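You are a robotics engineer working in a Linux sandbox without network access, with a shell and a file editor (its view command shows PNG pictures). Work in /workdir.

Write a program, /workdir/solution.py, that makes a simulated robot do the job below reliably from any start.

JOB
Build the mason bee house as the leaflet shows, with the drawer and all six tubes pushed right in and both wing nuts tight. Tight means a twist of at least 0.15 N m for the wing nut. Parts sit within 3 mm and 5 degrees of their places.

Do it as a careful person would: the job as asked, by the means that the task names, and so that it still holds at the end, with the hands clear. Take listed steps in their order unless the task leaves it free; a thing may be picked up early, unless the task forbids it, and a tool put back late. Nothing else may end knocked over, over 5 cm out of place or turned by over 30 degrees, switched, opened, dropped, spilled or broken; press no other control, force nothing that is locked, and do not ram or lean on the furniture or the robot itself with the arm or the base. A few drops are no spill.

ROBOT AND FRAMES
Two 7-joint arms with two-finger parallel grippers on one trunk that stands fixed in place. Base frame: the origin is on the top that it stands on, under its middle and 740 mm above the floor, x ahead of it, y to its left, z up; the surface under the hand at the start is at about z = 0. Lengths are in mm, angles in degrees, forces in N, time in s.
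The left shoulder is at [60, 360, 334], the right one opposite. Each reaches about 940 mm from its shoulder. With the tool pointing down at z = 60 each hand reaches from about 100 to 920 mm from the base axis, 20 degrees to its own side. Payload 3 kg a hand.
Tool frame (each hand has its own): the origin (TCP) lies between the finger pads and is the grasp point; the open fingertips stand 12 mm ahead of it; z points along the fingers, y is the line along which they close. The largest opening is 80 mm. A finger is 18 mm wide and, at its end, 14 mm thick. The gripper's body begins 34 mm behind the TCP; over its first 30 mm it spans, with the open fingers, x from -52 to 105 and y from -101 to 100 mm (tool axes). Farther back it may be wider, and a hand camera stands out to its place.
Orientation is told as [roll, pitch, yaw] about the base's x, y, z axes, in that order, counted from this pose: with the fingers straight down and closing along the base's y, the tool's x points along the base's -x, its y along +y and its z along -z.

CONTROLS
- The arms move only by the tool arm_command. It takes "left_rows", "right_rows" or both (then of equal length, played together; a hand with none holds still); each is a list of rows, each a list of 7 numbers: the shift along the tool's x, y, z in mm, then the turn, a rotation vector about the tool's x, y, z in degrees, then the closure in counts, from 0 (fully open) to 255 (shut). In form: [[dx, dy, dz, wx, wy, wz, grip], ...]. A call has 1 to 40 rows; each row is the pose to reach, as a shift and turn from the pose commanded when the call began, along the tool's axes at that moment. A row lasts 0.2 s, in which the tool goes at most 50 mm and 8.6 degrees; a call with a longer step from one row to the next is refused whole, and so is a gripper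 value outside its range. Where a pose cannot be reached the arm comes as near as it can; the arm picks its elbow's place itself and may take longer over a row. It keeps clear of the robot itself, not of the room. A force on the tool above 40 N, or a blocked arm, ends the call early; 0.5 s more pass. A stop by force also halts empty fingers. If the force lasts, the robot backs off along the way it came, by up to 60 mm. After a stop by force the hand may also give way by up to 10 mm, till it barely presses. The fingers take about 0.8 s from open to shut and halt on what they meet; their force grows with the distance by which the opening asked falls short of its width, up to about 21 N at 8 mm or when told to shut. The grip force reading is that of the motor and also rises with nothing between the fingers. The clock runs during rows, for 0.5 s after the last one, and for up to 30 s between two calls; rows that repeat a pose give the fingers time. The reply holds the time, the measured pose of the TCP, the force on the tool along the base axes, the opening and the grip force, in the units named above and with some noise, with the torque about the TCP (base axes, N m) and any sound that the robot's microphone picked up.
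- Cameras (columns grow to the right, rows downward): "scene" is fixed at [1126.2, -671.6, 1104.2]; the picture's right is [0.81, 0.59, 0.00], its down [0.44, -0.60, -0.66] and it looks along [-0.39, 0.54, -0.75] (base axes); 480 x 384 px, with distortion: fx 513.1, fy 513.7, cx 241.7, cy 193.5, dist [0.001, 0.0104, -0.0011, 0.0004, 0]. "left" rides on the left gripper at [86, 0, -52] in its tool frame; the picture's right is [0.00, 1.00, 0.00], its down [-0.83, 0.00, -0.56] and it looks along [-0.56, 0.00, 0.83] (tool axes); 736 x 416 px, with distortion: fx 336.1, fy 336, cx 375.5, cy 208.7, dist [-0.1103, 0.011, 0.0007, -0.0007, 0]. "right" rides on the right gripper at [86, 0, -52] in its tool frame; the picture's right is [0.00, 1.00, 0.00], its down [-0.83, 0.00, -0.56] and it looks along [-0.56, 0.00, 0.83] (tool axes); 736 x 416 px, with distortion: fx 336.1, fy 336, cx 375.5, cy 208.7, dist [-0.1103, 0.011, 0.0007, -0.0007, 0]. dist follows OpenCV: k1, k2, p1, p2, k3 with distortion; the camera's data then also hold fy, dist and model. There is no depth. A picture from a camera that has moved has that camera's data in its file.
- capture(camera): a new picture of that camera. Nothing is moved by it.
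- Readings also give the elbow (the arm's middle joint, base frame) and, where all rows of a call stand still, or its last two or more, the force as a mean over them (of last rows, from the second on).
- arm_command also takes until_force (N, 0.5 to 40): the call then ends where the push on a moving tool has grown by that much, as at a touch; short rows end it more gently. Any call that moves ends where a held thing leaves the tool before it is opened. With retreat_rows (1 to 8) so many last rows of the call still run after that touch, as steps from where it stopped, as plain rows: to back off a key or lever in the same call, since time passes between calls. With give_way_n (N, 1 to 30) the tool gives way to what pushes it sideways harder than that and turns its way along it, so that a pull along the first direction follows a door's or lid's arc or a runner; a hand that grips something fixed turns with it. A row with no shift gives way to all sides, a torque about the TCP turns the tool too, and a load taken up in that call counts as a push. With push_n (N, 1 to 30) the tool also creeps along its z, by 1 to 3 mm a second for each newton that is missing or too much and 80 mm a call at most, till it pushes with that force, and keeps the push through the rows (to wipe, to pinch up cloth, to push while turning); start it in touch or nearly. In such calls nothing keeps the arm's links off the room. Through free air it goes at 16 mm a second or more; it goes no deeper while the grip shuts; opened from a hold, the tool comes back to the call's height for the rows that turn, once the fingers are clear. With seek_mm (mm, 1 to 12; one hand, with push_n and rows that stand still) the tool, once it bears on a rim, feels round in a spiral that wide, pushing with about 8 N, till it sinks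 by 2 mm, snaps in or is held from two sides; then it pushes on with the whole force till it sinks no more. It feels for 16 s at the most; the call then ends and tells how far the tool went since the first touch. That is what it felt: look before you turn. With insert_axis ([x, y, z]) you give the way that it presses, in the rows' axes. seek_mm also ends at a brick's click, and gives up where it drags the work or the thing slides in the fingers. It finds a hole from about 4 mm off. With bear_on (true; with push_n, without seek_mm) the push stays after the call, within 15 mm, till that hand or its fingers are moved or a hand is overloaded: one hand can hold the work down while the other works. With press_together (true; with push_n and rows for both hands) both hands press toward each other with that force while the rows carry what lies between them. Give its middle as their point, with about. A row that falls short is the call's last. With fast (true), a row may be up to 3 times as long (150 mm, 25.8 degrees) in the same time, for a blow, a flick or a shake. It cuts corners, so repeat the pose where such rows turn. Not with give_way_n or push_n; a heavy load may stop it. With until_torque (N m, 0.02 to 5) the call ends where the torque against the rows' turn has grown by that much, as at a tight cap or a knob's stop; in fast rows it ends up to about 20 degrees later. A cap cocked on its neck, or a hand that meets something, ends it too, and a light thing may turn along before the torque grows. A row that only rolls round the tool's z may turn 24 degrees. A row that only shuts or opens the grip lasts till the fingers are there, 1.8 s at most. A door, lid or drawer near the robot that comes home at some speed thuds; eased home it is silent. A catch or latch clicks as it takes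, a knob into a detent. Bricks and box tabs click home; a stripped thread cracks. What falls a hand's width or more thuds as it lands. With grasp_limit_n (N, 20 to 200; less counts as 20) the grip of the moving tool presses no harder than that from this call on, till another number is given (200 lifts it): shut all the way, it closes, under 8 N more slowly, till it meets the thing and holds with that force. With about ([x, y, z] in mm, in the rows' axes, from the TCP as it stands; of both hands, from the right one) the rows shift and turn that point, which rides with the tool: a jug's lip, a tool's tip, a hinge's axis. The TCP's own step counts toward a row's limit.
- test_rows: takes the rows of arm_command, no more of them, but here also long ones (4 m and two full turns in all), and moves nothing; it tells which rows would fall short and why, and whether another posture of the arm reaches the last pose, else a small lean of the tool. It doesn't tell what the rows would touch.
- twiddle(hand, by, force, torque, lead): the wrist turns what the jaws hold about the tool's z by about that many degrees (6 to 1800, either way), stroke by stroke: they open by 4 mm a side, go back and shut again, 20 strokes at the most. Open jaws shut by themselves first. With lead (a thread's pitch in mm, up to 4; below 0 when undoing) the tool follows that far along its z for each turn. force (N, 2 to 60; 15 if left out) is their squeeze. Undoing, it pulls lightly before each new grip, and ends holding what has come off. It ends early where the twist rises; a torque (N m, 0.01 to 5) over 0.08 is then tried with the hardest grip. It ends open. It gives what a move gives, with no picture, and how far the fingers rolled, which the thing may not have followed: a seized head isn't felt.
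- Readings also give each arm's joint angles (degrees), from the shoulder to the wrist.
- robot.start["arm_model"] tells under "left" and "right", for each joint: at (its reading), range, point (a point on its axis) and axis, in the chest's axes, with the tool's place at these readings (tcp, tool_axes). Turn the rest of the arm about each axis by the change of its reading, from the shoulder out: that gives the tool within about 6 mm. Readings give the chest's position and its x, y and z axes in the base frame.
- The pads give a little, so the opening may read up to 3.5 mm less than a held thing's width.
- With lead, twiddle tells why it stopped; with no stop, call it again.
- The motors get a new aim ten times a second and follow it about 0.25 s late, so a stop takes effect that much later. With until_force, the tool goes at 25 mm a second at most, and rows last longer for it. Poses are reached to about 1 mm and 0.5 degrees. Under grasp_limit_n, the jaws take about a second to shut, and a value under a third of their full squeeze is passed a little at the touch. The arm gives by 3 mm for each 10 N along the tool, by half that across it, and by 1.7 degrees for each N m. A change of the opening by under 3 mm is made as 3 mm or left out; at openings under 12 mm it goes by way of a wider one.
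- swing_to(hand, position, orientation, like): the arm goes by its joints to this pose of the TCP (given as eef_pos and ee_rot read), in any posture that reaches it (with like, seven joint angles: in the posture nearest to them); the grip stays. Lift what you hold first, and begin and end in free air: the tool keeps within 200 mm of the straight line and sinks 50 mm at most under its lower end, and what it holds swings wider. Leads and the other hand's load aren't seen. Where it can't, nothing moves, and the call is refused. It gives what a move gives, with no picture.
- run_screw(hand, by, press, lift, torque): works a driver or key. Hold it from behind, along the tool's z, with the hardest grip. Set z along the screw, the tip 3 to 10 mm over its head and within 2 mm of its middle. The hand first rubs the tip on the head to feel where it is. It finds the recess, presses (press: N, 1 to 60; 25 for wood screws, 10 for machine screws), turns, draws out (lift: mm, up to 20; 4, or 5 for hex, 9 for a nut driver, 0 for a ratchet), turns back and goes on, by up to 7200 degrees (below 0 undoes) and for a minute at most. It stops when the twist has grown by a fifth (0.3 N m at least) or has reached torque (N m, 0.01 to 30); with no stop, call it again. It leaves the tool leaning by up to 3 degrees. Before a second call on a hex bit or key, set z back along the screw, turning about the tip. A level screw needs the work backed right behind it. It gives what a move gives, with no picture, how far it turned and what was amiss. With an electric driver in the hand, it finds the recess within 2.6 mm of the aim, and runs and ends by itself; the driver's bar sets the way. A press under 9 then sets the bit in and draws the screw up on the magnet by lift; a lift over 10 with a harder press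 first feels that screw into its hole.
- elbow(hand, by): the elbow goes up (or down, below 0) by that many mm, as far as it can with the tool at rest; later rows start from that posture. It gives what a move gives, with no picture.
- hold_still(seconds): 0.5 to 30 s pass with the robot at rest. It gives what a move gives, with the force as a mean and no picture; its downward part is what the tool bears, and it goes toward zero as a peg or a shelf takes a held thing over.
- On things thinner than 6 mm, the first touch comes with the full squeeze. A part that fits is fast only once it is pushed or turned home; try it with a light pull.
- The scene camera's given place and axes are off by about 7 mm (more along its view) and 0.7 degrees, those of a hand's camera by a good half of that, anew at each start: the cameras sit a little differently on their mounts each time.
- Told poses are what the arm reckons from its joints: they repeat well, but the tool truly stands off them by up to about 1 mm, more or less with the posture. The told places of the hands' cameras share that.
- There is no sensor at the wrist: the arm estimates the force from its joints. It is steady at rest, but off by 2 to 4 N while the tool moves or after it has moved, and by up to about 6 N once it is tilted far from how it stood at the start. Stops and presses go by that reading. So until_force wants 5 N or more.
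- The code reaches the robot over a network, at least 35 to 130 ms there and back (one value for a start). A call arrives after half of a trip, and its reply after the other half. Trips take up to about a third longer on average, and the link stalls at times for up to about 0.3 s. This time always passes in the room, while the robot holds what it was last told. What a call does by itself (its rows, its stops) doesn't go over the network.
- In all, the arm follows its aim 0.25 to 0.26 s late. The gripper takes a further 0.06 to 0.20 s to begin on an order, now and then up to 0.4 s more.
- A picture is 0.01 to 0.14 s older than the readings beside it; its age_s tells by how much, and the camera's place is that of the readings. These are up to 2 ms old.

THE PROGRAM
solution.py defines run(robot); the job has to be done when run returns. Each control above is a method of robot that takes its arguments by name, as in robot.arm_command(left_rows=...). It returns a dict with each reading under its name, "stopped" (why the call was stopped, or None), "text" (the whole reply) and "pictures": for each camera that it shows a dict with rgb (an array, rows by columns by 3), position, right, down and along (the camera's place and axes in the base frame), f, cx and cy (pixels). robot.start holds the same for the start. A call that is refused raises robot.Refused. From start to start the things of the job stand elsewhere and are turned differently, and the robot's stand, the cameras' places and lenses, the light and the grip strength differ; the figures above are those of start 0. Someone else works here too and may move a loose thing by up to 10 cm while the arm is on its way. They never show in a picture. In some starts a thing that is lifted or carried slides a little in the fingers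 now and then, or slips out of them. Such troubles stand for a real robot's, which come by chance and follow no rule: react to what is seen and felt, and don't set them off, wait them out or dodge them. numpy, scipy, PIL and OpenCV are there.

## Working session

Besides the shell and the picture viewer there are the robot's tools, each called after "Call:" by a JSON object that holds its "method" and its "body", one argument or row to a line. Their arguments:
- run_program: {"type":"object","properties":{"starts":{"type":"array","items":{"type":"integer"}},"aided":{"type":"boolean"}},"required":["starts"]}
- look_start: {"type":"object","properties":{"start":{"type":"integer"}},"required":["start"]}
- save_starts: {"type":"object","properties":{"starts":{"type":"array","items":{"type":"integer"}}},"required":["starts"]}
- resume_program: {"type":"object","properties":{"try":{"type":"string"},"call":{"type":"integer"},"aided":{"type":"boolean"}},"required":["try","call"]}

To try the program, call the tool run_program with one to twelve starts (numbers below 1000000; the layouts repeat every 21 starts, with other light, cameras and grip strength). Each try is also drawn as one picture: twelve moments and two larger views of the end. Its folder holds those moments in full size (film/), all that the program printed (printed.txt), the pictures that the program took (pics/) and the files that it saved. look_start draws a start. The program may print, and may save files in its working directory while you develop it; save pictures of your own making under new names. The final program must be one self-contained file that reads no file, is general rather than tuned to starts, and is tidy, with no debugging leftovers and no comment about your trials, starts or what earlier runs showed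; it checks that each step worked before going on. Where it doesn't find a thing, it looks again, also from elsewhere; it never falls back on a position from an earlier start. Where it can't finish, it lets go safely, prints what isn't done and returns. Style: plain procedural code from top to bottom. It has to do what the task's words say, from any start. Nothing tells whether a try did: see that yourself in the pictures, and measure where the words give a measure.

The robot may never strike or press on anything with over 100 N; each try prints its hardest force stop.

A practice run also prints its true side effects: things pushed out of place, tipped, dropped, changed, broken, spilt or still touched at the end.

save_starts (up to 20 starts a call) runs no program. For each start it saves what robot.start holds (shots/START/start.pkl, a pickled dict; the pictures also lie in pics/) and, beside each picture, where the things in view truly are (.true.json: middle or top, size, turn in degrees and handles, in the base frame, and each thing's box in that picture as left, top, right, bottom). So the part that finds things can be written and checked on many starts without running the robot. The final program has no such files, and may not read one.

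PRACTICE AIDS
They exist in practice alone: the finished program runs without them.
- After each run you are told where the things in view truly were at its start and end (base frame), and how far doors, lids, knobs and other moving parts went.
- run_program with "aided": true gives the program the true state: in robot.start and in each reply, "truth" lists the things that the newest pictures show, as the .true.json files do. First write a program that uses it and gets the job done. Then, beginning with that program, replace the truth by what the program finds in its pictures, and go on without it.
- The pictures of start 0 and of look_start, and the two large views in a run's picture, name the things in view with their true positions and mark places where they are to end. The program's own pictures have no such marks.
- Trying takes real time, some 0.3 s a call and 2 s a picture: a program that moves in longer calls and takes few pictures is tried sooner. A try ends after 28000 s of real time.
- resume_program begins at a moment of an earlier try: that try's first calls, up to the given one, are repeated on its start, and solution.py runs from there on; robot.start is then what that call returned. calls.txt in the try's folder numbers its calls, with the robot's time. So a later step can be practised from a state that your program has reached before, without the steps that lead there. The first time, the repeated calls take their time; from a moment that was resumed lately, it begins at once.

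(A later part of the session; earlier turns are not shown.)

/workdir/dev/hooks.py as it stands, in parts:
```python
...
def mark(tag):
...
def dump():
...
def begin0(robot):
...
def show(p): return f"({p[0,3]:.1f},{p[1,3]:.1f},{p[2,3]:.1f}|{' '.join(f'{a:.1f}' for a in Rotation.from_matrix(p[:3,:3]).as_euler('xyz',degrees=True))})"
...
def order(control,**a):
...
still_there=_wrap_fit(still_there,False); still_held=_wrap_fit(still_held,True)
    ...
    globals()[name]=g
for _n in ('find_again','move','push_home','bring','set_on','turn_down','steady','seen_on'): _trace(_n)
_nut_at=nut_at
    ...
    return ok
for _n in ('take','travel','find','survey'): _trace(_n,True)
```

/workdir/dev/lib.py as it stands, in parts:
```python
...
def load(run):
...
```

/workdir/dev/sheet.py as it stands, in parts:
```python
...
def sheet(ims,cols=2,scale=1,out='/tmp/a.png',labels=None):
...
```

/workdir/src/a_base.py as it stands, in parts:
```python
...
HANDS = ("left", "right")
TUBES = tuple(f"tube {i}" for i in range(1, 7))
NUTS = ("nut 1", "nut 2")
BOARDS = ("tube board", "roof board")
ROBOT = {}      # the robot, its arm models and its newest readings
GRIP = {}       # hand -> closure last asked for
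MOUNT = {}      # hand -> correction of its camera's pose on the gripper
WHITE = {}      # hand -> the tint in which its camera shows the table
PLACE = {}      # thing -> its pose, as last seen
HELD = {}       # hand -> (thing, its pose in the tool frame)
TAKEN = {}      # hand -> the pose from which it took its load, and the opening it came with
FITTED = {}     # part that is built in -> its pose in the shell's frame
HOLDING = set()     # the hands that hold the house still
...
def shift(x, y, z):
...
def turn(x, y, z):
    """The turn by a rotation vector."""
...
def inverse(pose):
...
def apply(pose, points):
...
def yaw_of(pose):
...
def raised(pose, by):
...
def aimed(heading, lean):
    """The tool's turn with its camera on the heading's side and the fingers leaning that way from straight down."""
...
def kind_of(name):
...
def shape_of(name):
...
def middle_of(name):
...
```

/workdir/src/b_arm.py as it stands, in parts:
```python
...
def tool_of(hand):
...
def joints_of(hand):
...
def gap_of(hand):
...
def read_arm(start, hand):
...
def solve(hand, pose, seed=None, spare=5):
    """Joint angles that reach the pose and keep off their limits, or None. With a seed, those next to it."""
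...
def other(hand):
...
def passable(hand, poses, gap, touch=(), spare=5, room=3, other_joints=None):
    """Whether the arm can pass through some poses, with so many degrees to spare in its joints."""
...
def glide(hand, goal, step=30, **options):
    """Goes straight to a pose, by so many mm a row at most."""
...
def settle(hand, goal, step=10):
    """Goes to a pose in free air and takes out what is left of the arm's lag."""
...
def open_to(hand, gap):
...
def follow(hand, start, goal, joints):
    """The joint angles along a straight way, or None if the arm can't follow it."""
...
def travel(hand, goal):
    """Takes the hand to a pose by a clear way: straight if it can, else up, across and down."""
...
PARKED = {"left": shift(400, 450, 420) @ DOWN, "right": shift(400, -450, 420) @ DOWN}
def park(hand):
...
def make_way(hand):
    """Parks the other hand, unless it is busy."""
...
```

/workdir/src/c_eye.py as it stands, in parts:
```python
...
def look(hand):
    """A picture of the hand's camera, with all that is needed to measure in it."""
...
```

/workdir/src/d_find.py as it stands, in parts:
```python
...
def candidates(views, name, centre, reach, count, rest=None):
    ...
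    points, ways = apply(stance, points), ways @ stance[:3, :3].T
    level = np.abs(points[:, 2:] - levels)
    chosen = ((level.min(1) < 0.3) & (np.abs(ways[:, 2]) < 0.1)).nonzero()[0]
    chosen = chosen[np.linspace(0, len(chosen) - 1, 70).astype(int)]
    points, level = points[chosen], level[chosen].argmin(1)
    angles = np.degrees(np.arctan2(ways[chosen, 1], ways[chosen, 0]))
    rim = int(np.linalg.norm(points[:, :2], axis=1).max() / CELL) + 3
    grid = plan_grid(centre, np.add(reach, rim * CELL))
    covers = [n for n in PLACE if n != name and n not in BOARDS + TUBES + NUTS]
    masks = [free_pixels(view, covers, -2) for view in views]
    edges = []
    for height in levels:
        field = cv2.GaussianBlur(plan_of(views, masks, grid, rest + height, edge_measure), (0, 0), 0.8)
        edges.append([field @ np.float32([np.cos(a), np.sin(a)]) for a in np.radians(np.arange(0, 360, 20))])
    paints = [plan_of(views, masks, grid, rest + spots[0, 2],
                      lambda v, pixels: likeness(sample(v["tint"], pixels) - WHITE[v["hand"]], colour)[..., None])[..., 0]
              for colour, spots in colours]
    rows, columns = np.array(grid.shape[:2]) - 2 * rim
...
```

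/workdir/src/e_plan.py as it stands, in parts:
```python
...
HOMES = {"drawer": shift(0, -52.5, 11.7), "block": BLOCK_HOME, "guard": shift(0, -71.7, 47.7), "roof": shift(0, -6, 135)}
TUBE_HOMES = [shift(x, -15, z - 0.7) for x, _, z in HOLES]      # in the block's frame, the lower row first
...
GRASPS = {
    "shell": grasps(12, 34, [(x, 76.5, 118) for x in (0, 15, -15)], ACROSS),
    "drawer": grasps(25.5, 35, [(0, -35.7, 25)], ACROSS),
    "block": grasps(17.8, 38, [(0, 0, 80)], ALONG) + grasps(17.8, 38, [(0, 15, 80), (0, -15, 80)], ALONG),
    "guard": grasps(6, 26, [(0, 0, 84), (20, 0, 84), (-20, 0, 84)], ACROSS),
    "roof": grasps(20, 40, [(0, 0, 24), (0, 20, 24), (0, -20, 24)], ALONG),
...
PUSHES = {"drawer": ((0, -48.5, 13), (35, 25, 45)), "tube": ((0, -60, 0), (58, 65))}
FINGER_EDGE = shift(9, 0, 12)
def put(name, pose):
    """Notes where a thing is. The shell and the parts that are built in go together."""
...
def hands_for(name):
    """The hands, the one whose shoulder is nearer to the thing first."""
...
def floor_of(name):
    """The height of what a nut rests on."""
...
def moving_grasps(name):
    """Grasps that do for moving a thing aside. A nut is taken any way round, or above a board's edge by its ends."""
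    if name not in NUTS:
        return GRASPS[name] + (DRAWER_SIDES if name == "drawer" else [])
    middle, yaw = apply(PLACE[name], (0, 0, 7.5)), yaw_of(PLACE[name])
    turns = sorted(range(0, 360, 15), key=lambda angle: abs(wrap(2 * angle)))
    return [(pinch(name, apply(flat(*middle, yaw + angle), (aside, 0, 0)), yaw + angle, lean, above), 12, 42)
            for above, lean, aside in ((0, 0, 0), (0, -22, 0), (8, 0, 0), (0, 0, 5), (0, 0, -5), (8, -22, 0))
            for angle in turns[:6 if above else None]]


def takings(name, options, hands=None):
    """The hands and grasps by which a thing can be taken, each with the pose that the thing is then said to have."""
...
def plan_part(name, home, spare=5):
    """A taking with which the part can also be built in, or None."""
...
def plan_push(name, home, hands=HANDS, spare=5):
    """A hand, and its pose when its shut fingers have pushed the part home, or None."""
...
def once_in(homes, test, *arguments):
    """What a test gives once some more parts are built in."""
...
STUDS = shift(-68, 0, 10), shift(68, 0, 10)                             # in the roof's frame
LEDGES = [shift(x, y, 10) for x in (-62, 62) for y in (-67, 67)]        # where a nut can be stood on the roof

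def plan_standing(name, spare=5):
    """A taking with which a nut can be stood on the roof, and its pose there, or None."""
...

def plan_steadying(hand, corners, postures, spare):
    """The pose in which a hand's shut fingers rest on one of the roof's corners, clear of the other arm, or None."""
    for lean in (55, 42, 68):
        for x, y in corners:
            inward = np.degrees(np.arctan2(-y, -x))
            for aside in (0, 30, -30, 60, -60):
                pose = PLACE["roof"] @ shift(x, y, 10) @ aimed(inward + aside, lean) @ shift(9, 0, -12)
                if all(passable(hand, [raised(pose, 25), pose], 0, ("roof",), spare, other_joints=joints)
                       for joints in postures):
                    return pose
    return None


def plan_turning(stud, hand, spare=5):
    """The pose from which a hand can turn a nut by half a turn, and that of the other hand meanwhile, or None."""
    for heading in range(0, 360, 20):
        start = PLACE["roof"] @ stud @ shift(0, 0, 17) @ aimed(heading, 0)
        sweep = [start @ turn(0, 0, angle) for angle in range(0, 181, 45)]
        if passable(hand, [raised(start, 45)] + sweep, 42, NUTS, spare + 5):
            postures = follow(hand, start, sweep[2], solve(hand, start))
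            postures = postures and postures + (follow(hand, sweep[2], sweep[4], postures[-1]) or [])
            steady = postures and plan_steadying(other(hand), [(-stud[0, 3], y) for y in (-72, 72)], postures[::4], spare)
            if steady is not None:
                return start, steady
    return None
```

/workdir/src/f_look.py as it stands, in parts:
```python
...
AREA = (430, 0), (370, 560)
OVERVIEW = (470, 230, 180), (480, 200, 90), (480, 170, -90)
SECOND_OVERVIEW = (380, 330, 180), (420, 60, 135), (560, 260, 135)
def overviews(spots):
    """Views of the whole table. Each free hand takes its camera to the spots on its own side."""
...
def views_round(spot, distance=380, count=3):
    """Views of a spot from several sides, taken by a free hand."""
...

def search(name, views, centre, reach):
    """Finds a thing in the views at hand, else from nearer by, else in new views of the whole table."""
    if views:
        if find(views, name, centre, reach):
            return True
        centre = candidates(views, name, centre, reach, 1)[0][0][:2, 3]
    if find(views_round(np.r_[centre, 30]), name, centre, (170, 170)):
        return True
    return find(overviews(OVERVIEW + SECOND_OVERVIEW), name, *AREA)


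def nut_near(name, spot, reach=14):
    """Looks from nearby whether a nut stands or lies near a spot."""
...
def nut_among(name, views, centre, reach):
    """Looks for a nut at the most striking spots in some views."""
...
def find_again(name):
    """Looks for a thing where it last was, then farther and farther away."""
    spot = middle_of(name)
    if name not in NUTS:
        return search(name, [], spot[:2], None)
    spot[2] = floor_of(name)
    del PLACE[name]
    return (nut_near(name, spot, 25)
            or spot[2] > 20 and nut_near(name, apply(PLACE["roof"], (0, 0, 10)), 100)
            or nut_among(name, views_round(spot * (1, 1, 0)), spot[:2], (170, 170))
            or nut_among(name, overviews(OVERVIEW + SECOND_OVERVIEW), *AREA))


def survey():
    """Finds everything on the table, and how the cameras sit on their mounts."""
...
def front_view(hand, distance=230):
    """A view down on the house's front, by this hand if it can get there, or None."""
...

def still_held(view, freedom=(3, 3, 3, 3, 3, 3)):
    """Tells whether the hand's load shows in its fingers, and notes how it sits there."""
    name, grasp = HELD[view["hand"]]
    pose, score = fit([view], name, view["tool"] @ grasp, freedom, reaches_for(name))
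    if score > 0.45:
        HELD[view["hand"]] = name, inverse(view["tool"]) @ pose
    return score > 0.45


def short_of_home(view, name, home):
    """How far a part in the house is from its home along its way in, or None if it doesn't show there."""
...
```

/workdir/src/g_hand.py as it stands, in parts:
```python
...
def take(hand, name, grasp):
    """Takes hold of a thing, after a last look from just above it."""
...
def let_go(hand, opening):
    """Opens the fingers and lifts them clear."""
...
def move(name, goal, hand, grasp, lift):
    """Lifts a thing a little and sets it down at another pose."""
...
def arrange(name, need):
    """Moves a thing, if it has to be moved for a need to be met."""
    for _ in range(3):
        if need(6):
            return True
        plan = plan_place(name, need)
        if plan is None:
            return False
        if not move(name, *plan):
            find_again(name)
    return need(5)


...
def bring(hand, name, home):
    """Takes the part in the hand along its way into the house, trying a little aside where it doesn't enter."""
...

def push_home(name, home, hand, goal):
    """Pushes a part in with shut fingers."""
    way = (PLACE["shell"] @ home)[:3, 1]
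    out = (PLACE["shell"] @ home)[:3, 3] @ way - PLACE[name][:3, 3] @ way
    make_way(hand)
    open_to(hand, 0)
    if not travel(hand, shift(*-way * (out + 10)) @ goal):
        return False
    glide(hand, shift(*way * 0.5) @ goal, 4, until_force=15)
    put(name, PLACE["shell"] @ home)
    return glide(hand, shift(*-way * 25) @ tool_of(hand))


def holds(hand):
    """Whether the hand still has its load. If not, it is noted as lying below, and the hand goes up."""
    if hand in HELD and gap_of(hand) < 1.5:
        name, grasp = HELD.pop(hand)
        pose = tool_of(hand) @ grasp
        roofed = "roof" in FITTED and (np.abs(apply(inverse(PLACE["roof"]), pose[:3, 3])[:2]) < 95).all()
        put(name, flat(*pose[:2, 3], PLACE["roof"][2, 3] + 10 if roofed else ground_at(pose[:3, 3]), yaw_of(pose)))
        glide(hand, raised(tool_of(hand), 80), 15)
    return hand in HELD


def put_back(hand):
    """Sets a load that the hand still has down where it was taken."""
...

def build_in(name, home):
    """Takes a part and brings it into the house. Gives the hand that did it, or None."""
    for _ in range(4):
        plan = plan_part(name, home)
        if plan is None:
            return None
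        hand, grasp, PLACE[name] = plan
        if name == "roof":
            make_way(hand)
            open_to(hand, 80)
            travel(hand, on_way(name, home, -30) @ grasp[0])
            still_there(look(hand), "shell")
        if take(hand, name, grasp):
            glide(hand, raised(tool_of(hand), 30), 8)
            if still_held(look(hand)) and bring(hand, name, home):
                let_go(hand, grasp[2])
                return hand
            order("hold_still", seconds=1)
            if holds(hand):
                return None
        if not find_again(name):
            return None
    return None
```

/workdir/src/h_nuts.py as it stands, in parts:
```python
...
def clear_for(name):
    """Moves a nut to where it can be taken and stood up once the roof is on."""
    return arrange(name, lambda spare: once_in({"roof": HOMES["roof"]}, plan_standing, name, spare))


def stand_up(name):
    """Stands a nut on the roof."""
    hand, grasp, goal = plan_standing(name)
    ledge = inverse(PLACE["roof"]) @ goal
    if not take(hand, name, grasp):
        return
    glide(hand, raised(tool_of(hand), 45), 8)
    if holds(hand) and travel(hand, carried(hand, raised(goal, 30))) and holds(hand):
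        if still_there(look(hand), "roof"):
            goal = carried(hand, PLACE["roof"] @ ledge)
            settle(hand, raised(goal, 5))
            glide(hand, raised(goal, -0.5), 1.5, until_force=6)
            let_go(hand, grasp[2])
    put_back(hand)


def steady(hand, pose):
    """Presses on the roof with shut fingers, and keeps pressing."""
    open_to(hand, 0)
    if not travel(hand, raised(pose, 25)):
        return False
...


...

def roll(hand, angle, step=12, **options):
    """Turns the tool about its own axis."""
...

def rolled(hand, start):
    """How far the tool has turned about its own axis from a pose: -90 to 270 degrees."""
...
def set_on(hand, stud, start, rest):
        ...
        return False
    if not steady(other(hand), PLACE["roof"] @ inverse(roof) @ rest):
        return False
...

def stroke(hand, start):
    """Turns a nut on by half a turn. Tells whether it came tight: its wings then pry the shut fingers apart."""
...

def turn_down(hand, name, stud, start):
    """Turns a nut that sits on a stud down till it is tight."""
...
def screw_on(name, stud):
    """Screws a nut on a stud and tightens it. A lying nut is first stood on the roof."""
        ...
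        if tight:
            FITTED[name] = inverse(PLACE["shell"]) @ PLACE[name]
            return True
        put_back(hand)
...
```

```bash
cd /workdir && for r in runs/*/; do n=$(grep -c . $r/printed.txt 2>/dev/null); m=$(grep MARK $r/printed.txt 2>/dev/null | awk '{print $2$3}' | tr '\n' ' ' | cut -c1-160); echo "$r $n $m"; done | tail -40
```

```text
runs/002_start20/  
runs/004_start0/ 150 
runs/005_start15/ 33 
runs/006_start15/ 27 
runs/007_start1/ 8 
runs/007_start12/ 8 
runs/007_start18/ 8 
runs/007_start9/ 8 
runs/008_start9/ 8 surveycall=47 
runs/009_start10/ 14 surveycall=25 drawercall=79 shellcall=79 
runs/009_start9/ 16 surveycall=75 drawercall=129 shellcall=129 
runs/010_start10/ 28 surveycall=25 drawercall=81 shellcall=101 blockcall=152 
runs/011_start10/ 27 
runs/012_start10/ 36 tubecall=194 
runs/013_start10/ 83 tubescall=434 
runs/014_start10/ 1 
runs/015_start4/ 6 surveycall=25 
runs/016_start4/ 30 surveycall=24 
runs/017_start4/ 11 surveycall=23 roofcall=73 
runs/018_start4/ 13 
runs/019_start4/ 16 overcall=117 
runs/020_start4/ 12 soughtcall=130 turnedcall=134 
runs/021_start4/ 7 
runs/022_start4/ 38 
runs/023_start4/ 10 stopcall=191 
runs/024_start4/ 27 grippedcall=217 
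runs/025_start4/ 27 scall=221 
runs/026_start4/ 7 scall=225 stopcall=231 
runs/027_start4/ 7 scall=250 scall=279 scall=306 
runs/028_start4/ 11 scall=333 scall=362 scall=389 scall=418 scall=447 
runs/029_start11/ 2 
runs/029_start14/ 11 
runs/029_start16/ 2 
runs/029_start2/ 2 
runs/029_start29/ 2 
runs/029_start7/ 4 
runs/030_start4/ 84 nut1 
runs/031_start4/ 35 
runs/032_start4/ 105 nut1 nut2 
```

```bash
cd /workdir && cut -c1-150 runs/013_start10/printed.txt | head -90; cat > /tmp/v.py <<'E'
exec(open('/workdir/dev/lib.py').read())
L=load('013_start10')
print(len(L))
ids=[i for i,l in enumerate(L) if l['gap']<2]
print(ids)
sheet([L[i]['picture']['rgb'] for i in ids[:6]],2,labels=ids[:6])
E
python3 /tmp/v.py
```

```text
resumed block /workdir/runs/010_start10/states.pkl
  v0 tube 1 (1.1,0.8,-0.0|0.0 0.0 0.1) 0.74
  v1 held tube 1 (0.5,-0.9,-2.2|0.1 -0.0 0.7) 0.95
  v2 held tube 1 (-0.7,-0.4,0.5|2.0 0.0 0.0) 0.98
  v2 shell (0.4,-0.3,-0.2|0.0 0.1 -0.0) 0.80
  v3 held tube 1 (0.1,0.0,-0.1|0.4 0.0 -0.1) 0.98
  v3 shell (0.2,-0.1,-0.1|0.0 -0.1 -0.0) 0.78
  v4 held tube 1 (-0.1,0.0,0.1|-0.2 -0.0 -0.0) 0.97
  v4 shell (-0.1,0.3,-0.1|0.0 -0.0 -0.0) 0.69
bring(right,tube 1) -> True c190
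push_home(tube 1,right) -> True c196
  v5 shell (-0.7,0.6,0.4|0.0 0.0 0.1) 0.88
  v5 tube 1 (-0.6,2.1,-0.0|-0.0 -0.0 1.1) 0.75
  v6 tube 2 (1.5,-1.4,-0.2|-0.1 0.0 0.2) 0.82
  v7 held tube 2 (0.4,1.0,-1.5|0.7 -0.0 0.7) 0.97
  v8 held tube 2 (-0.7,0.1,-0.2|1.1 0.0 -0.1) 0.98
  v8 shell (0.4,-0.8,-0.4|-0.1 -0.1 -0.2) 0.74
  v9 held tube 2 (0.0,0.0,0.1|0.3 0.0 -0.1) 0.98
  v9 shell (-0.1,0.0,0.0|-0.0 0.1 0.1) 0.74
  v10 held tube 2 (0.3,0.5,0.4|0.1 -0.0 -0.2) 0.94
  v10 shell (0.2,0.1,-0.3|-0.0 0.2 0.0) 0.73
bring(right,tube 2) -> True c237
push_home(tube 2,right) -> True c243
  v11 shell (-0.8,0.3,0.4|0.0 -0.1 -0.0) 0.93
  v11 tube 2 (-0.9,1.2,-0.0|-0.0 -0.0 1.7) 0.73
  v12 tube 3 (1.4,-0.8,-0.2|-0.1 0.0 0.1) 0.86
  v13 held tube 3 (1.2,0.8,-1.9|0.5 -0.0 0.9) 0.95
  v14 held tube 3 (-1.1,0.1,0.3|1.0 0.0 0.0) 0.94
  v14 shell (0.4,-0.3,0.1|-0.1 -0.1 0.1) 0.82
  v15 held tube 3 (0.1,-0.2,0.0|0.9 0.0 -0.1) 0.88
  v15 shell (-0.2,-0.1,-0.5|0.1 0.0 -0.2) 0.74
  v16 held tube 3 (0.2,-0.1,0.8|0.8 0.0 -0.1) 0.91
  v16 shell (0.2,-0.1,0.1|-0.2 0.5 0.3) 0.67
bring(right,tube 3) -> True c284
push_home(tube 3,right) -> True c290
  v17 shell (-3.7,10.5,0.4|0.0 -0.5 3.9) 0.88
  v17 tube 3 (0.1,-3.9,0.0|0.0 -0.0 -0.5) 0.83
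  v18 tube 4 (1.9,-1.2,-0.1|-0.0 0.0 0.1) 0.87
  v19 held tube 4 (0.6,0.6,-1.8|0.5 -0.0 1.1) 0.97
  v20 held tube 4 (-0.3,0.2,0.0|1.5 0.0 -0.2) 0.98
  v20 shell (0.7,-0.2,-0.2|0.3 -0.2 -0.1) 0.72
  v21 held tube 4 (0.0,0.0,-0.0|0.0 0.0 -0.1) 0.98
  v21 shell (0.3,-0.0,-0.2|-0.1 -0.0 -0.1) 0.73
  v22 held tube 4 (0.1,0.1,0.4|0.4 0.0 -0.2) 0.98
  v22 shell (-0.3,-0.4,-0.1|-0.2 0.0 0.0) 0.75
bring(right,tube 4) -> True c331
push_home(tube 4,right) -> True c337
  v23 shell (-0.4,0.6,0.5|0.1 0.1 0.1) 0.87
  v23 tube 4 (-3.2,2.0,-0.0|-0.0 -0.0 3.5) 0.66
  v24 tube 5 (2.2,-1.2,0.1|0.0 0.0 0.2) 0.89
  v25 held tube 5 (0.4,0.8,-2.5|0.8 -0.0 0.8) 0.95
  v26 held tube 5 (-0.7,0.3,0.6|0.9 0.0 -0.1) 0.98
  v26 shell (0.4,-0.4,-0.2|0.1 -0.0 -0.0) 0.69
  v27 held tube 5 (0.0,0.0,0.4|0.3 0.0 -0.1) 0.96
  v27 shell (-0.3,0.0,0.0|-0.0 0.1 0.0) 0.68
  v28 held tube 5 (0.2,0.3,-0.1|0.4 0.0 -0.1) 0.97
  v28 shell (1.7,1.9,0.3|0.5 -0.3 -1.2) 0.50
bring(right,tube 5) -> True c378
push_home(tube 5,right) -> True c384
  v29 shell (-1.6,1.6,0.0|-0.4 0.2 1.2) 0.86
  v29 tube 5 (1.5,-0.2,-0.0|0.0 0.0 -2.4) 0.63
  v30 tube 6 (2.0,-1.1,0.1|0.0 0.0 0.2) 0.90
  v31 held tube 6 (0.4,1.1,-2.2|0.8 -0.0 0.9) 0.97
  v32 held tube 6 (-0.1,-0.6,-3.7|-2.0 -0.0 -0.5) 0.98
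  v32 shell (0.1,-0.6,-0.3|-0.1 0.1 0.1) 0.73
  v33 held tube 6 (-0.3,-0.0,-0.0|-0.3 -0.0 -0.1) 0.98
  v33 shell (-0.5,-0.2,-0.1|0.0 0.3 0.1) 0.72
  v34 held tube 6 (0.1,0.3,0.9|0.3 0.0 0.0) 0.95
  v34 shell (0.2,0.1,0.1|-0.1 -0.1 -0.0) 0.72
bring(right,tube 6) -> True c425
push_home(tube 6,right) -> True c431
  v35 shell (0.3,0.5,0.2|0.0 -0.2 -0.2) 0.86
  v35 tube 6 (5.0,0.1,-0.0|0.0 0.0 -5.9) 0.46
MARK tubes call=434 t=572.0
  v36 guard (1.5,0.1,-0.0|-0.1 -0.1 -0.3) 0.72
  v37 held guard (1.2,-0.2,1.9|-0.6 0.0 0.5) 0.92
  v38 held guard (0.7,0.8,-4.5|0.2 0.1 -0.1) 0.95
  v38 shell (-0.8,-0.7,-0.7|-0.1 0.1 0.1) 0.84
  v39 held guard (-0.6,-0.2,0.1|0.0 0.2 0.0) 0.97
  v39 shell (0.0,-0.1,0.0|-0.1 -0.0 0.0) 0.83
  v40 held guard (0.0,-0.0,-1.0|-0.1 -0.3 0.0) 0.96
  v40 shell (-0.0,0.1,0.0|-0.1 0.0 0.0) 0.85
bring(left,guard) -> False c474
41
[5, 11, 17, 23, 29, 35]
```

View /tmp/a.png

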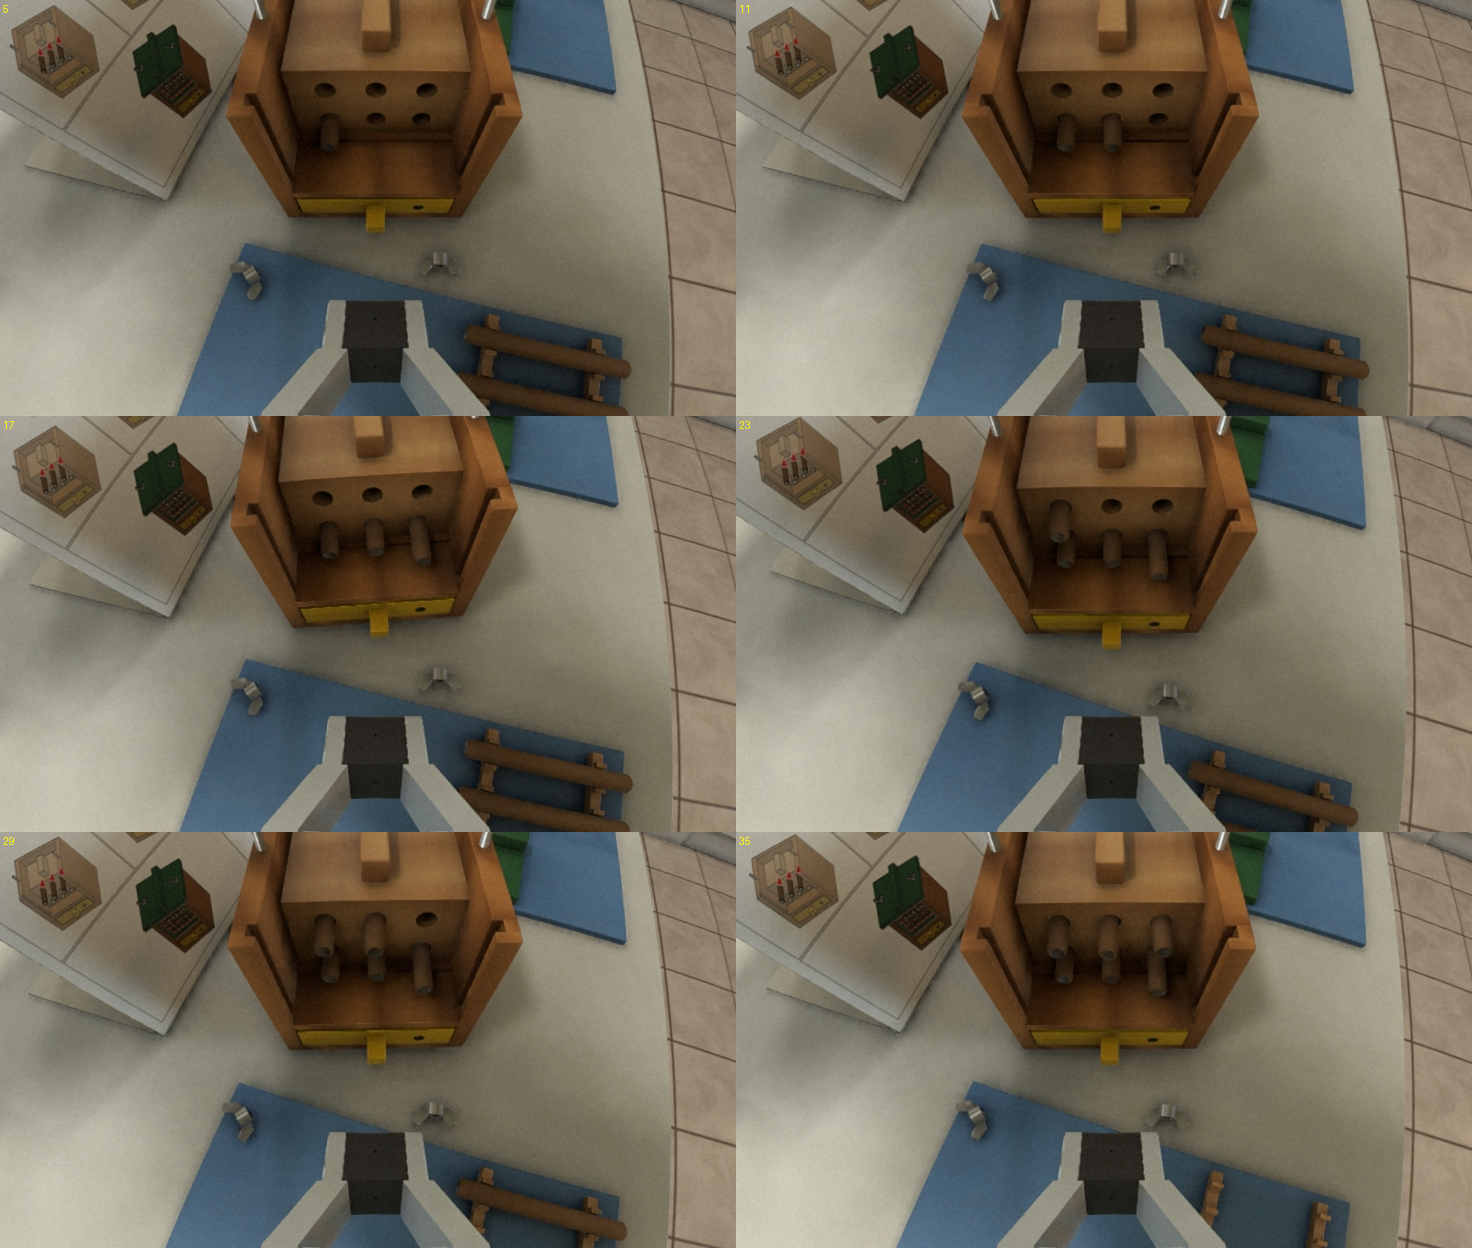

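```bash
cd /workdir && python3 - <<'E'
def sub(p,a,b):
    s=open(p).read(); assert s.count(a)==1,(p,a[:50],s.count(a)); open(p,'w').write(s.replace(a,b))
def cut(p,a,b):
    s=open(p).read(); i=s.index(a); j=s.index(b,i) if b else len(s); open(p,'w').write(s[:i]+s[j:]); return s[i:j]
P='src/e_plan.py'
cut(P,'def plan_steadying','def plan_turning')
sub(P,'def plan_turning','''def plan_steadying(hand, spots, postures, spare):
    """The pose in which a hand's shut fingers rest on one of some spots of the house, clear of the other arm, or None."""
    for lean in (55, 42, 68):
        for x, y, z in spots:
            inward = np.degrees(np.arctan2(-y, -x))
            for aside in (0, 30, -30, 60, -60):
                pose = PLACE["shell"] @ shift(x, y, z) @ aimed(inward + aside, lean) @ shift(9, 0, -12)
                if all(passable(hand, [raised(pose, 25), pose], 0, ("roof", "shell"), spare, other_joints=joints)
                       for joints in postures):
                    return pose
    return None


def plan_turning''')
sub(P,'''            steady = postures and plan_steadying(other(hand), [(-stud[0, 3], y) for y in (-72, 72)], postures[::4], spare)
''','''            corners = apply(FITTED["roof"], [(-stud[0, 3], y, 10) for y in (-72, 72)])
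            steady = postures and plan_steadying(other(hand), corners, postures[::4], spare)
''')
sub(P,'''LEDGES = [''','''RIM = [(0, 76.5, 135), (-45, 76.5, 135), (45, 76.5, 135), (-68, 40, 135), (68, 40, 135)]        # of the open shell
LEDGES = [''')

H='src/h_nuts.py'
cut(H,'def steady','def roll')
sub(H,'PLACE["roof"] @ inverse(roof) @ rest):','PLACE["roof"] @ inverse(roof) @ rest, 15):')
cut(H,'def stroke','def turn_down')
sub(H,'def turn_down','''def twist_of(hand):
    """The torque against a turn to the right about the tool's axis."""
    return -tool_of(hand)[:3, 2] @ ROBOT["now"][hand + "_wrist_torque"]


def stroke(hand, start):
    """Turns a nut on by half a turn. Tells whether it came tight: the twist stays high, or its wings pry the fingers."""
    open_to(hand, 0)
    loose, careful, strain = gap_of(hand), 0, 0
    for _ in range(35):
        left = 180 - rolled(hand, start)
        if left < 3:
            break
        if careful or twist_of(hand) > 0.3:
            roll(hand, min(6, left))
            careful, strain = max(careful - 1, 0), strain + max(twist_of(hand) - 0.25, 0)
        elif not roll(hand, left, until_torque=0.3):
            careful = 6
        if strain > 1 or gap_of(hand) > loose + 1.2:
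            return True
    return False


def turn_down''')
sub(H,'''    hand, grasp, goal = plan_standing(name)
    ledge = inverse(PLACE["roof"]) @ goal
    if not take(hand, name, grasp):
        return
''','''    plan = plan_standing(name)
    if plan is None or not take(plan[0], name, plan[1]):
        return
    hand, grasp, goal = plan
    ledge = inverse(PLACE["roof"]) @ goal
''')
sub(H,'''    return arrange(name, lambda spare: once_in({"roof": HOMES["roof"]}, plan_standing, name, spare))''',
'''    return ((name in PLACE or find_again(name))
            and arrange(name, lambda spare: once_in({"roof": HOMES["roof"]}, plan_standing, name, spare)))''')
sub(H,'''            FITTED[name] = inverse(PLACE["shell"]) @ PLACE[name]
            return True''','''            FITTED[name] = FITTED["roof"] @ stud @ turn(0, 0, yaw_of(PLACE[name]) - yaw_of(PLACE["roof"]))
            return check_house(hand)''')

G='src/g_hand.py'
cut(G,'def push_home','def holds')
cut(G,'def build_in',None)
sub(G,'''        if not move(name, *plan):
            find_again(name)
''','''        if not move(name, *plan) and not find_again(name):
            return False
''')
open(G,'a').write('''def build_in(name, home):
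    """Takes a part and brings it into the house. Gives the hand that did it, or None."""
    for _ in range(5):
        if not (arrange(name, lambda spare: plan_part(name, home, spare - 3))
                or arrange("shell", lambda spare: plan_part(name, home, spare - 3))):
            return None
        hand, grasp, PLACE[name] = plan_part(name, home) or plan_part(name, home, 2)
        if name == "roof" and not check_house(hand):
            return None
        if take(hand, name, grasp):
            glide(hand, raised(tool_of(hand), 30), 8)
            for _ in range(3):
                if holds(hand) and still_held(look(hand)) and bring(hand, name, home):
                    let_go(hand, grasp[2])
                    return hand
                order("hold_still", seconds=1)
                if not holds(hand) or not park(hand) or not check_house(other(hand)):
                    break
            put_back(hand)
        if hand in HELD or not find_again(name):
            return None
    return None


def steady(hand, pose, force):
    """Presses down on the house with shut fingers, and keeps pressing."""
    open_to(hand, 0)
    if not travel(hand, raised(pose, 25)):
        return False
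    HOLDING.add(hand)
    glide(hand, raised(pose, 5), 10)
    glide(hand, raised(pose, -4), 1.5, until_force=6)
    down = -tool_of(hand)[2, :3]
    return order("arm_command", **{hand + "_rows": [[0, 0, 0, 0, 0, 0, GRIP[hand]]] * 8},
                 push_n=force, insert_axis=down.tolist(), bear_on=True)


def release(hand):
    if hand in HOLDING:
        glide(hand, raised(tool_of(hand), 35), 8)
        HOLDING.remove(hand)


def push_in(hand, name, home, force):
    """Pushes a part in with shut fingers while the other hand steadies the house. Gives how far short it stops, or None."""
    plan = plan_push(name, home, (hand, other(hand))) or plan_push(name, home, spare=2)
    if plan is None:
        return None
    hand, goal = plan
    way = (PLACE["shell"] @ home)[:3, 1]
    out = (PLACE["shell"] @ home)[:3, 3] @ way - PLACE[name][:3, 3] @ way
    make_way(hand)
    open_to(hand, 0)
    if not travel(hand, shift(*-way * (out + 10)) @ goal):
        return None
    rest = plan_steadying(other(hand), RIM, follow(hand, tool_of(hand), goal, joints_of(hand)) or [joints_of(hand)], 4)
    if rest is not None:
        steady(other(hand), rest, 22)
    settle(hand, shift(*-way * (out + 6)) @ goal)
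    glide(hand, shift(*way * 12) @ goal, 2, until_force=force)
    tip = (tool_of(hand) @ FINGER_EDGE)[:3, 3]
    glide(hand, shift(*-way * 25) @ tool_of(hand))
    release(other(hand))
    PLACE[name] = PLACE["shell"] @ home
    if not check_house(hand):
        return None
    short = PUSHES[kind_of(name)][0][1] - apply(inverse(PLACE["shell"] @ home), tip)[1]
    PLACE[name] = PLACE["shell"] @ home @ shift(0, -short, 0)
    return short


def press_down(hand, name, force):
    """Presses on the top of a part with shut fingers."""
    top = PLACE[name] @ shift(0, 0, shape_of(name)["high"][2] + 12)
    for heading in range(0, 360, 45):
        pose = top @ aimed(heading, 0)
        if passable(hand, [raised(pose, 30), raised(pose, 2)], 0, (name,)):
            open_to(hand, 0)
            if travel(hand, raised(pose, 15)):
                glide(hand, raised(pose, -25), 2, until_force=force)
                glide(hand, raised(tool_of(hand), 40))
            return


def seat(hand, name, home):
    """Makes sure that a part in the house is home, and notes it as built in."""
    for force in (24, 30, 34):
        if kind_of(name) in PUSHES:
            short = push_in(hand, name, home, force)
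        else:
            view = check_house(hand)
            short = view and short_of_home(view, name, home)
        if short is not None and abs(short) < 2.8:
            FITTED[name] = home if kind_of(name) in PUSHES else inverse(PLACE["shell"]) @ PLACE[name]
            put("shell", PLACE["shell"])
            return True
        if kind_of(name) not in PUSHES:
            press_down(hand, name, force - 8)
    return False


def install(name, home):
    hand = build_in(name, home)
    return bool(hand) and seat(hand, name, home)
''')
sub(G,'''        return need(5)''' if False else '''    return need(5)''','''    return bool(need(5))''')

F='src/f_look.py'
sub(F,'''    spot = middle_of(name)
    if name not in NUTS:
        return search(name, [], spot[:2], None)
    spot[2] = floor_of(name)
    del PLACE[name]
    return (nut_near(name, spot, 25)
            or spot[2] > 20 and nut_near(name, apply(PLACE["roof"], (0, 0, 10)), 100)
            or nut_among(name, views_round(spot * (1, 1, 0)), spot[:2], (170, 170))
            or nut_among(name, overviews(OVERVIEW + SECOND_OVERVIEW), *AREA))
''','''    if name not in NUTS:
        return search(name, [], middle_of(name)[:2], None)
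    if name in PLACE:
        spot = np.r_[middle_of(name)[:2], floor_of(name)]
        del PLACE[name]
        if (nut_near(name, spot, 25) or spot[2] > 20 and nut_near(name, apply(PLACE["roof"], (0, 0, 10)), 100)
                or nut_among(name, views_round(spot * (1, 1, 0)), spot[:2], (170, 170))):
            return True
    return nut_among(name, overviews(OVERVIEW + SECOND_OVERVIEW), *AREA)
''')
sub(F,'def still_held','''def check_house(hand):
    """Notes where the house stands now, looking for it if need be. Gives a view of its front, or None."""
    for _ in range(2):
        view = front_view(hand)
        if view and still_there(view, "shell"):
            return view
        if not find_again("roof" if "roof" in FITTED else "shell"):
            break
    return None


def still_held''')
sub(F,'''    covers = [n''' if False else '''def search(name''','''def search(name''')
D='src/d_find.py'
sub(D,'''    covers = [n for n in PLACE if n != name and n not in BOARDS + TUBES + NUTS]
''','''    house = ("shell", *FITTED) if name in ("shell", *FITTED) else ()
    covers = [n for n in PLACE if n != name and n not in BOARDS + TUBES + NUTS + house]
''')
open('src/z_run.py','w').write('''

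# ---------------------------------------------------------------- the job

def start_up(robot):
    for table in (ROBOT, WHITE, PLACE, HELD, TAKEN, FITTED, HOLDING):
        table.clear()
    ROBOT.update(robot=robot, now=robot.start)
    for hand in HANDS:
        ROBOT[hand] = read_arm(robot.start, hand)
        ROBOT[hand]["parked"] = solve(hand, PARKED[hand])
        GRIP[hand], MOUNT[hand] = 0, np.eye(4)


def fit_drawer():
    arrange("drawer", lambda spare: any(takings("drawer", GRASPS["drawer"])))
    arrange("shell", drawer_goes_in)
    return install("drawer", HOMES["drawer"])


def place_house():
    """Stands the house where the rest can be built in, and sees that the drawer is still home."""
    arrange("shell", rest_goes_in)
    hand = hands_for("drawer")[0]
    view = check_house(hand)
    short = view and short_of_home(view, "drawer", HOMES["drawer"])
    return short is not None and short < 1.5 or seat(hand, "drawer", FITTED.pop("drawer"))


def step(name):
    """Does the leaflet's step for a part."""
    if name == "drawer":
        return fit_drawer() and place_house()
    if name in TUBES:
        return install(name, FITTED["block"] @ TUBE_HOMES[TUBES.index(name)])
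    if name in NUTS:
        return screw_on(name, STUDS[NUTS.index(name)])
    if name == "roof":
        for nut in NUTS:
            clear_for(nut)
    return install(name, HOMES[name])


def run(robot):
    start_up(robot)
    parts = ["drawer", "block", *TUBES, "guard", "roof", *NUTS]
    if survey():
        while parts and step(parts[0]):
            parts.pop(0)
    for hand in HANDS:
        release(hand)
        put_back(hand)
    for hand in HANDS:
        park(hand)
    print("Not done: " + ", ".join(parts) if parts else "The bee house is built.")
''')
E
cat > dev/main.py <<'E'
import traceback
_roll=roll
def roll(hand,angle,step=12,**o):
    ok=_roll(hand,angle,step,**o); r=ROBOT['now']
    if GRIP[hand]==255: print(f"   roll {angle:.0f} {'' if ok else 'STOP'} z{r[hand+'_eef_pos'][2]} T{twist_of(hand):.2f} gap {gap_of(hand)}",[l[:80] for l in r['text'].split('\n') if 'sound' in l] or '')
    return ok
def _val(name):
    f=globals()[name]
    def g(*a,**k):
        r=f(*a,**k); print(f"{name}({','.join(x for x in a if isinstance(x,str))}) = {r if r is None else round(float(r),1)} c{CALLS[0]}"); return r
    globals()[name]=g
_val('push_in'); _val('short_of_home')
_plan_place=plan_place
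def plan_place(name,need):
    t=time.process_time(); r=_plan_place(name,need); print(f"plan_place {name} {show(PLACE[name])} ->",r and f"{show(r[0])} {r[1]} lift {r[3]}",'%.0fs'%(time.process_time()-t)); return r
import sys
class Tee:
    def __init__(s): s.f=open('full.txt','w'); s.o=sys.stdout
    def write(s,t): s.f.write(t); s.f.flush()
    def flush(s): pass
def run(robot):
    tee=sys.stdout=Tee(); t0=time.process_time()
    parts = ["drawer", "block", *TUBES, "guard", "roof", *NUTS]
    try:
        tag=begin0(robot)
        if tag and tag!='survey': parts=parts[parts.index(tag)+1:]
        if tag or survey():
            if not tag: mark('survey')
            while parts and step(parts[0]):
                mark(parts.pop(0))
        for hand in HANDS:
            release(hand); put_back(hand)
        for hand in HANDS: park(hand)
    except Exception:
        e=traceback.format_exc(); print(e); tee.o.write(e[-400:])
    finally:
        sys.stdout=tee.o; dump()
    print("Not done: " + ", ".join(parts) if parts else "built.", 'cpu %.0f'%(time.process_time()-t0))
E
sed -i "s/'find_again','move','push_home','bring'/'find_again','move','put_back','press_down','bring'/; s/for _n in ('take','travel','find','survey')/for _n in ('take','travel','find','survey','check_house','arrange','holds')/" dev/hooks.py
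dev/build.sh dev/hooks.py dev/main.py
```

```text
(no output)
```

Call:
{"method": "run_program", "body": {
  "starts": [31,42,46]
}}

```text
start 31: the program ran to its end; ended at 246 s after 148 calls; force stops 0; side effects: none; picture: runs/033_start31/film.png
truly, at the start (base frame, mm): bee house shell middle [478.0, -36.0, 78.0], turned 93.0 degrees; cocoon drawer middle [665.0, 136.0, 21.0], turned -109.0 degrees; nest block middle [399.0, -319.0, 50.0], turned -56.0 degrees; nest tube middle [633.0, -355.0, 22.0], turned 90.0 degrees; nest tube middle [633.0, -323.0, 22.0], turned 90.0 degrees; nest tube middle [633.0, -291.0, 22.0], turned 90.0 degrees; nest tube middle [633.0, -259.0, 22.0], turned 90.0 degrees; nest tube middle [633.0, -227.0, 22.0], turned 90.0 degrees; nest tube middle [633.0, -195.0, 22.0], turned 90.0 degrees; bird guard middle [595.0, 310.0, 52.0], turned 180.0 degrees; bee house roof middle [484.0, 185.0, 22.0], turned 90.0 degrees; wing nut middle [550.0, -142.0, 7.0], turned 7.0 degrees; wing nut middle [406.0, -196.0, 15.0], turned -39.0 degrees; bee roof board middle [545.0, 210.0, 13.0], turned 90.0 degrees; nest tube board middle [545.0, -275.0, 11.0], turned 90.0 degrees; bee house leaflet middle [199.0, 55.0, 133.0], turned 92.0 degrees
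truly, at the end (base frame, mm): bee house shell middle [454.0, -34.0, 78.0], turned 97.0 degrees; cocoon drawer middle [506.0, -29.0, 25.0], turned 97.0 degrees; nest block middle [399.0, -319.0, 50.0], turned -56.0 degrees; nest tube middle [633.0, -355.0, 22.0], turned 90.0 degrees; nest tube middle [633.0, -323.0, 22.0], turned 90.0 degrees; nest tube middle [633.0, -291.0, 22.0], turned 90.0 degrees; nest tube middle [633.0, -259.0, 22.0], turned 90.0 degrees; nest tube middle [633.0, -227.0, 22.0], turned 90.0 degrees; nest tube middle [633.0, -195.0, 22.0], turned 90.0 degrees; bird guard middle [595.0, 310.0, 52.0], turned 180.0 degrees; bee house roof middle [484.0, 185.0, 22.0], turned 90.0 degrees; wing nut middle [550.0, -142.0, 7.0], turned 7.0 degrees; wing nut middle [406.0, -196.0, 15.0], turned -39.0 degrees; kitchen scale middle [280.0, 700.0, 169.0], turned -90.0 degrees
Not done: drawer, block, tube 1, tube 2, tube 3, tube 4, tube 5, tube 6, guard, roof, nut 1, nut 2 cpu 30

start 42: the program ran to its end; ended at 426 s after 293 calls; force stops 0; side effects: none; picture: runs/033_start42/film.png
truly, at the start (base frame, mm): bee house shell middle [527.0, 12.0, 78.0], turned -100.0 degrees; cocoon drawer middle [654.0, 249.0, 21.0], turned 93.0 degrees; nest block middle [381.0, -287.0, 49.0], turned 114.0 degrees; nest tube middle [633.0, -305.0, 22.0], turned 90.0 degrees; nest tube middle [633.0, -273.0, 22.0], turned 90.0 degrees; nest tube middle [633.0, -241.0, 22.0], turned 90.0 degrees; nest tube middle [633.0, -209.0, 22.0], turned 90.0 degrees; nest tube middle [633.0, -177.0, 22.0], turned 90.0 degrees; nest tube middle [633.0, -145.0, 22.0], turned 90.0 degrees; bird guard middle [595.0, 362.0, 52.0], turned 178.0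 degrees; bee house roof middle [479.0, 241.0, 22.0], turned 88.0 degrees; wing nut middle [532.0, -121.0, 15.0], turned 128.0 degrees; wing nut middle [368.0, -159.0, 7.0], turned 114.0 degrees; nest tube board middle [545.0, -225.0, 11.0], turned 90.0 degrees; bee roof board middle [541.0, 264.0, 13.0], turned 88.0 degrees
truly, at the end (base frame, mm): bee house shell middle [553.0, 9.0, 78.0], turned -104.0 degrees; cocoon drawer middle [375.0, 420.0, 18.0], turned 137.0 degrees; nest block middle [381.0, -287.0, 49.0], turned 114.0 degrees; nest tube middle [633.0, -305.0, 22.0], turned 90.0 degrees; nest tube middle [633.0, -273.0, 22.0], turned 90.0 degrees; nest tube middle [633.0, -241.0, 22.0], turned 90.0 degrees; nest tube middle [633.0, -209.0, 22.0], turned 90.0 degrees; nest tube middle [633.0, -177.0, 22.0], turned 90.0 degrees; nest tube middle [633.0, -145.0, 22.0], turned 90.0 degrees; bird guard middle [595.0, 362.0, 52.0], turned 178.0 degrees; bee house roof middle [479.0, 241.0, 22.0], turned 88.0 degrees; wing nut middle [532.0, -121.0, 15.0], turned 128.0 degrees; wing nut middle [368.0, -159.0, 7.0], turned 114.0 degrees; kitchen scale middle [280.0, 750.0, 169.0], turned -90.0 degrees
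Not done: drawer, block, tube 1, tube 2, tube 3, tube 4, tube 5, tube 6, guard, roof, nut 1, nut 2 cpu 42

start 46: the program ran to its end; ended at 241 s after 146 calls; force stops 0; side effects: none; picture: runs/033_start46/film.png
truly, at the start (base frame, mm): bee house shell middle [522.0, 69.0, 78.0], turned 96.0 degrees; cocoon drawer middle [649.0, 275.0, 21.0], turned 90.0 degrees; nest block middle [397.0, -260.0, 50.0], turned -66.0 degrees; nest tube middle [633.0, -255.0, 22.0], turned 90.0 degrees; nest tube middle [633.0, -223.0, 22.0], turned 90.0 degrees; nest tube middle [633.0, -191.0, 22.0], turned 90.0 degrees; nest tube middle [633.0, -159.0, 22.0], turned 90.0 degrees; nest tube middle [633.0, -127.0, 22.0], turned 90.0 degrees; nest tube middle [633.0, -95.0, 22.0], turned 90.0 degrees; bird guard middle [595.0, 410.0, 52.0], turned -180.0 degrees; bee house roof middle [484.0, 285.0, 22.0], turned 90.0 degrees; wing nut middle [500.0, -105.0, 16.0], turned 90.0 degrees; wing nut middle [443.0, -112.0, 15.0], turned -124.0 degrees; bee roof board middle [545.0, 310.0, 13.0], turned 90.0 degrees; nest tube board middle [545.0, -175.0, 11.0], turned 90.0 degrees; bee house leaflet middle [206.0, -6.0, 133.0], turned 88.0 degrees
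truly, at the end (base frame, mm): bee house shell middle [493.0, 66.0, 78.0], turned 97.0 degrees; cocoon drawer middle [545.0, 72.0, 25.0], turned 97.0 degrees; nest block middle [397.0, -260.0, 50.0], turned -66.0 degrees; nest tube middle [633.0, -255.0, 22.0], turned 90.0 degrees; nest tube middle [633.0, -223.0, 22.0], turned 90.0 degrees; nest tube middle [633.0, -191.0, 22.0], turned 90.0 degrees; nest tube middle [633.0, -159.0, 22.0], turned 90.0 degrees; nest tube middle [633.0, -127.0, 22.0], turned 90.0 degrees; nest tube middle [633.0, -95.0, 22.0], turned 90.0 degrees; bird guard middle [595.0, 410.0, 52.0], turned -180.0 degrees; bee house roof middle [484.0, 285.0, 22.0], turned 90.0 degrees; wing nut middle [500.0, -105.0, 16.0], turned 90.0 degrees; wing nut middle [443.0, -112.0, 15.0], turned -124.0 degrees
Not done: drawer, block, tube 1, tube 2, tube 3, tube 4, tube 5, tube 6, guard, roof, nut 1, nut 2 cpu 29
```

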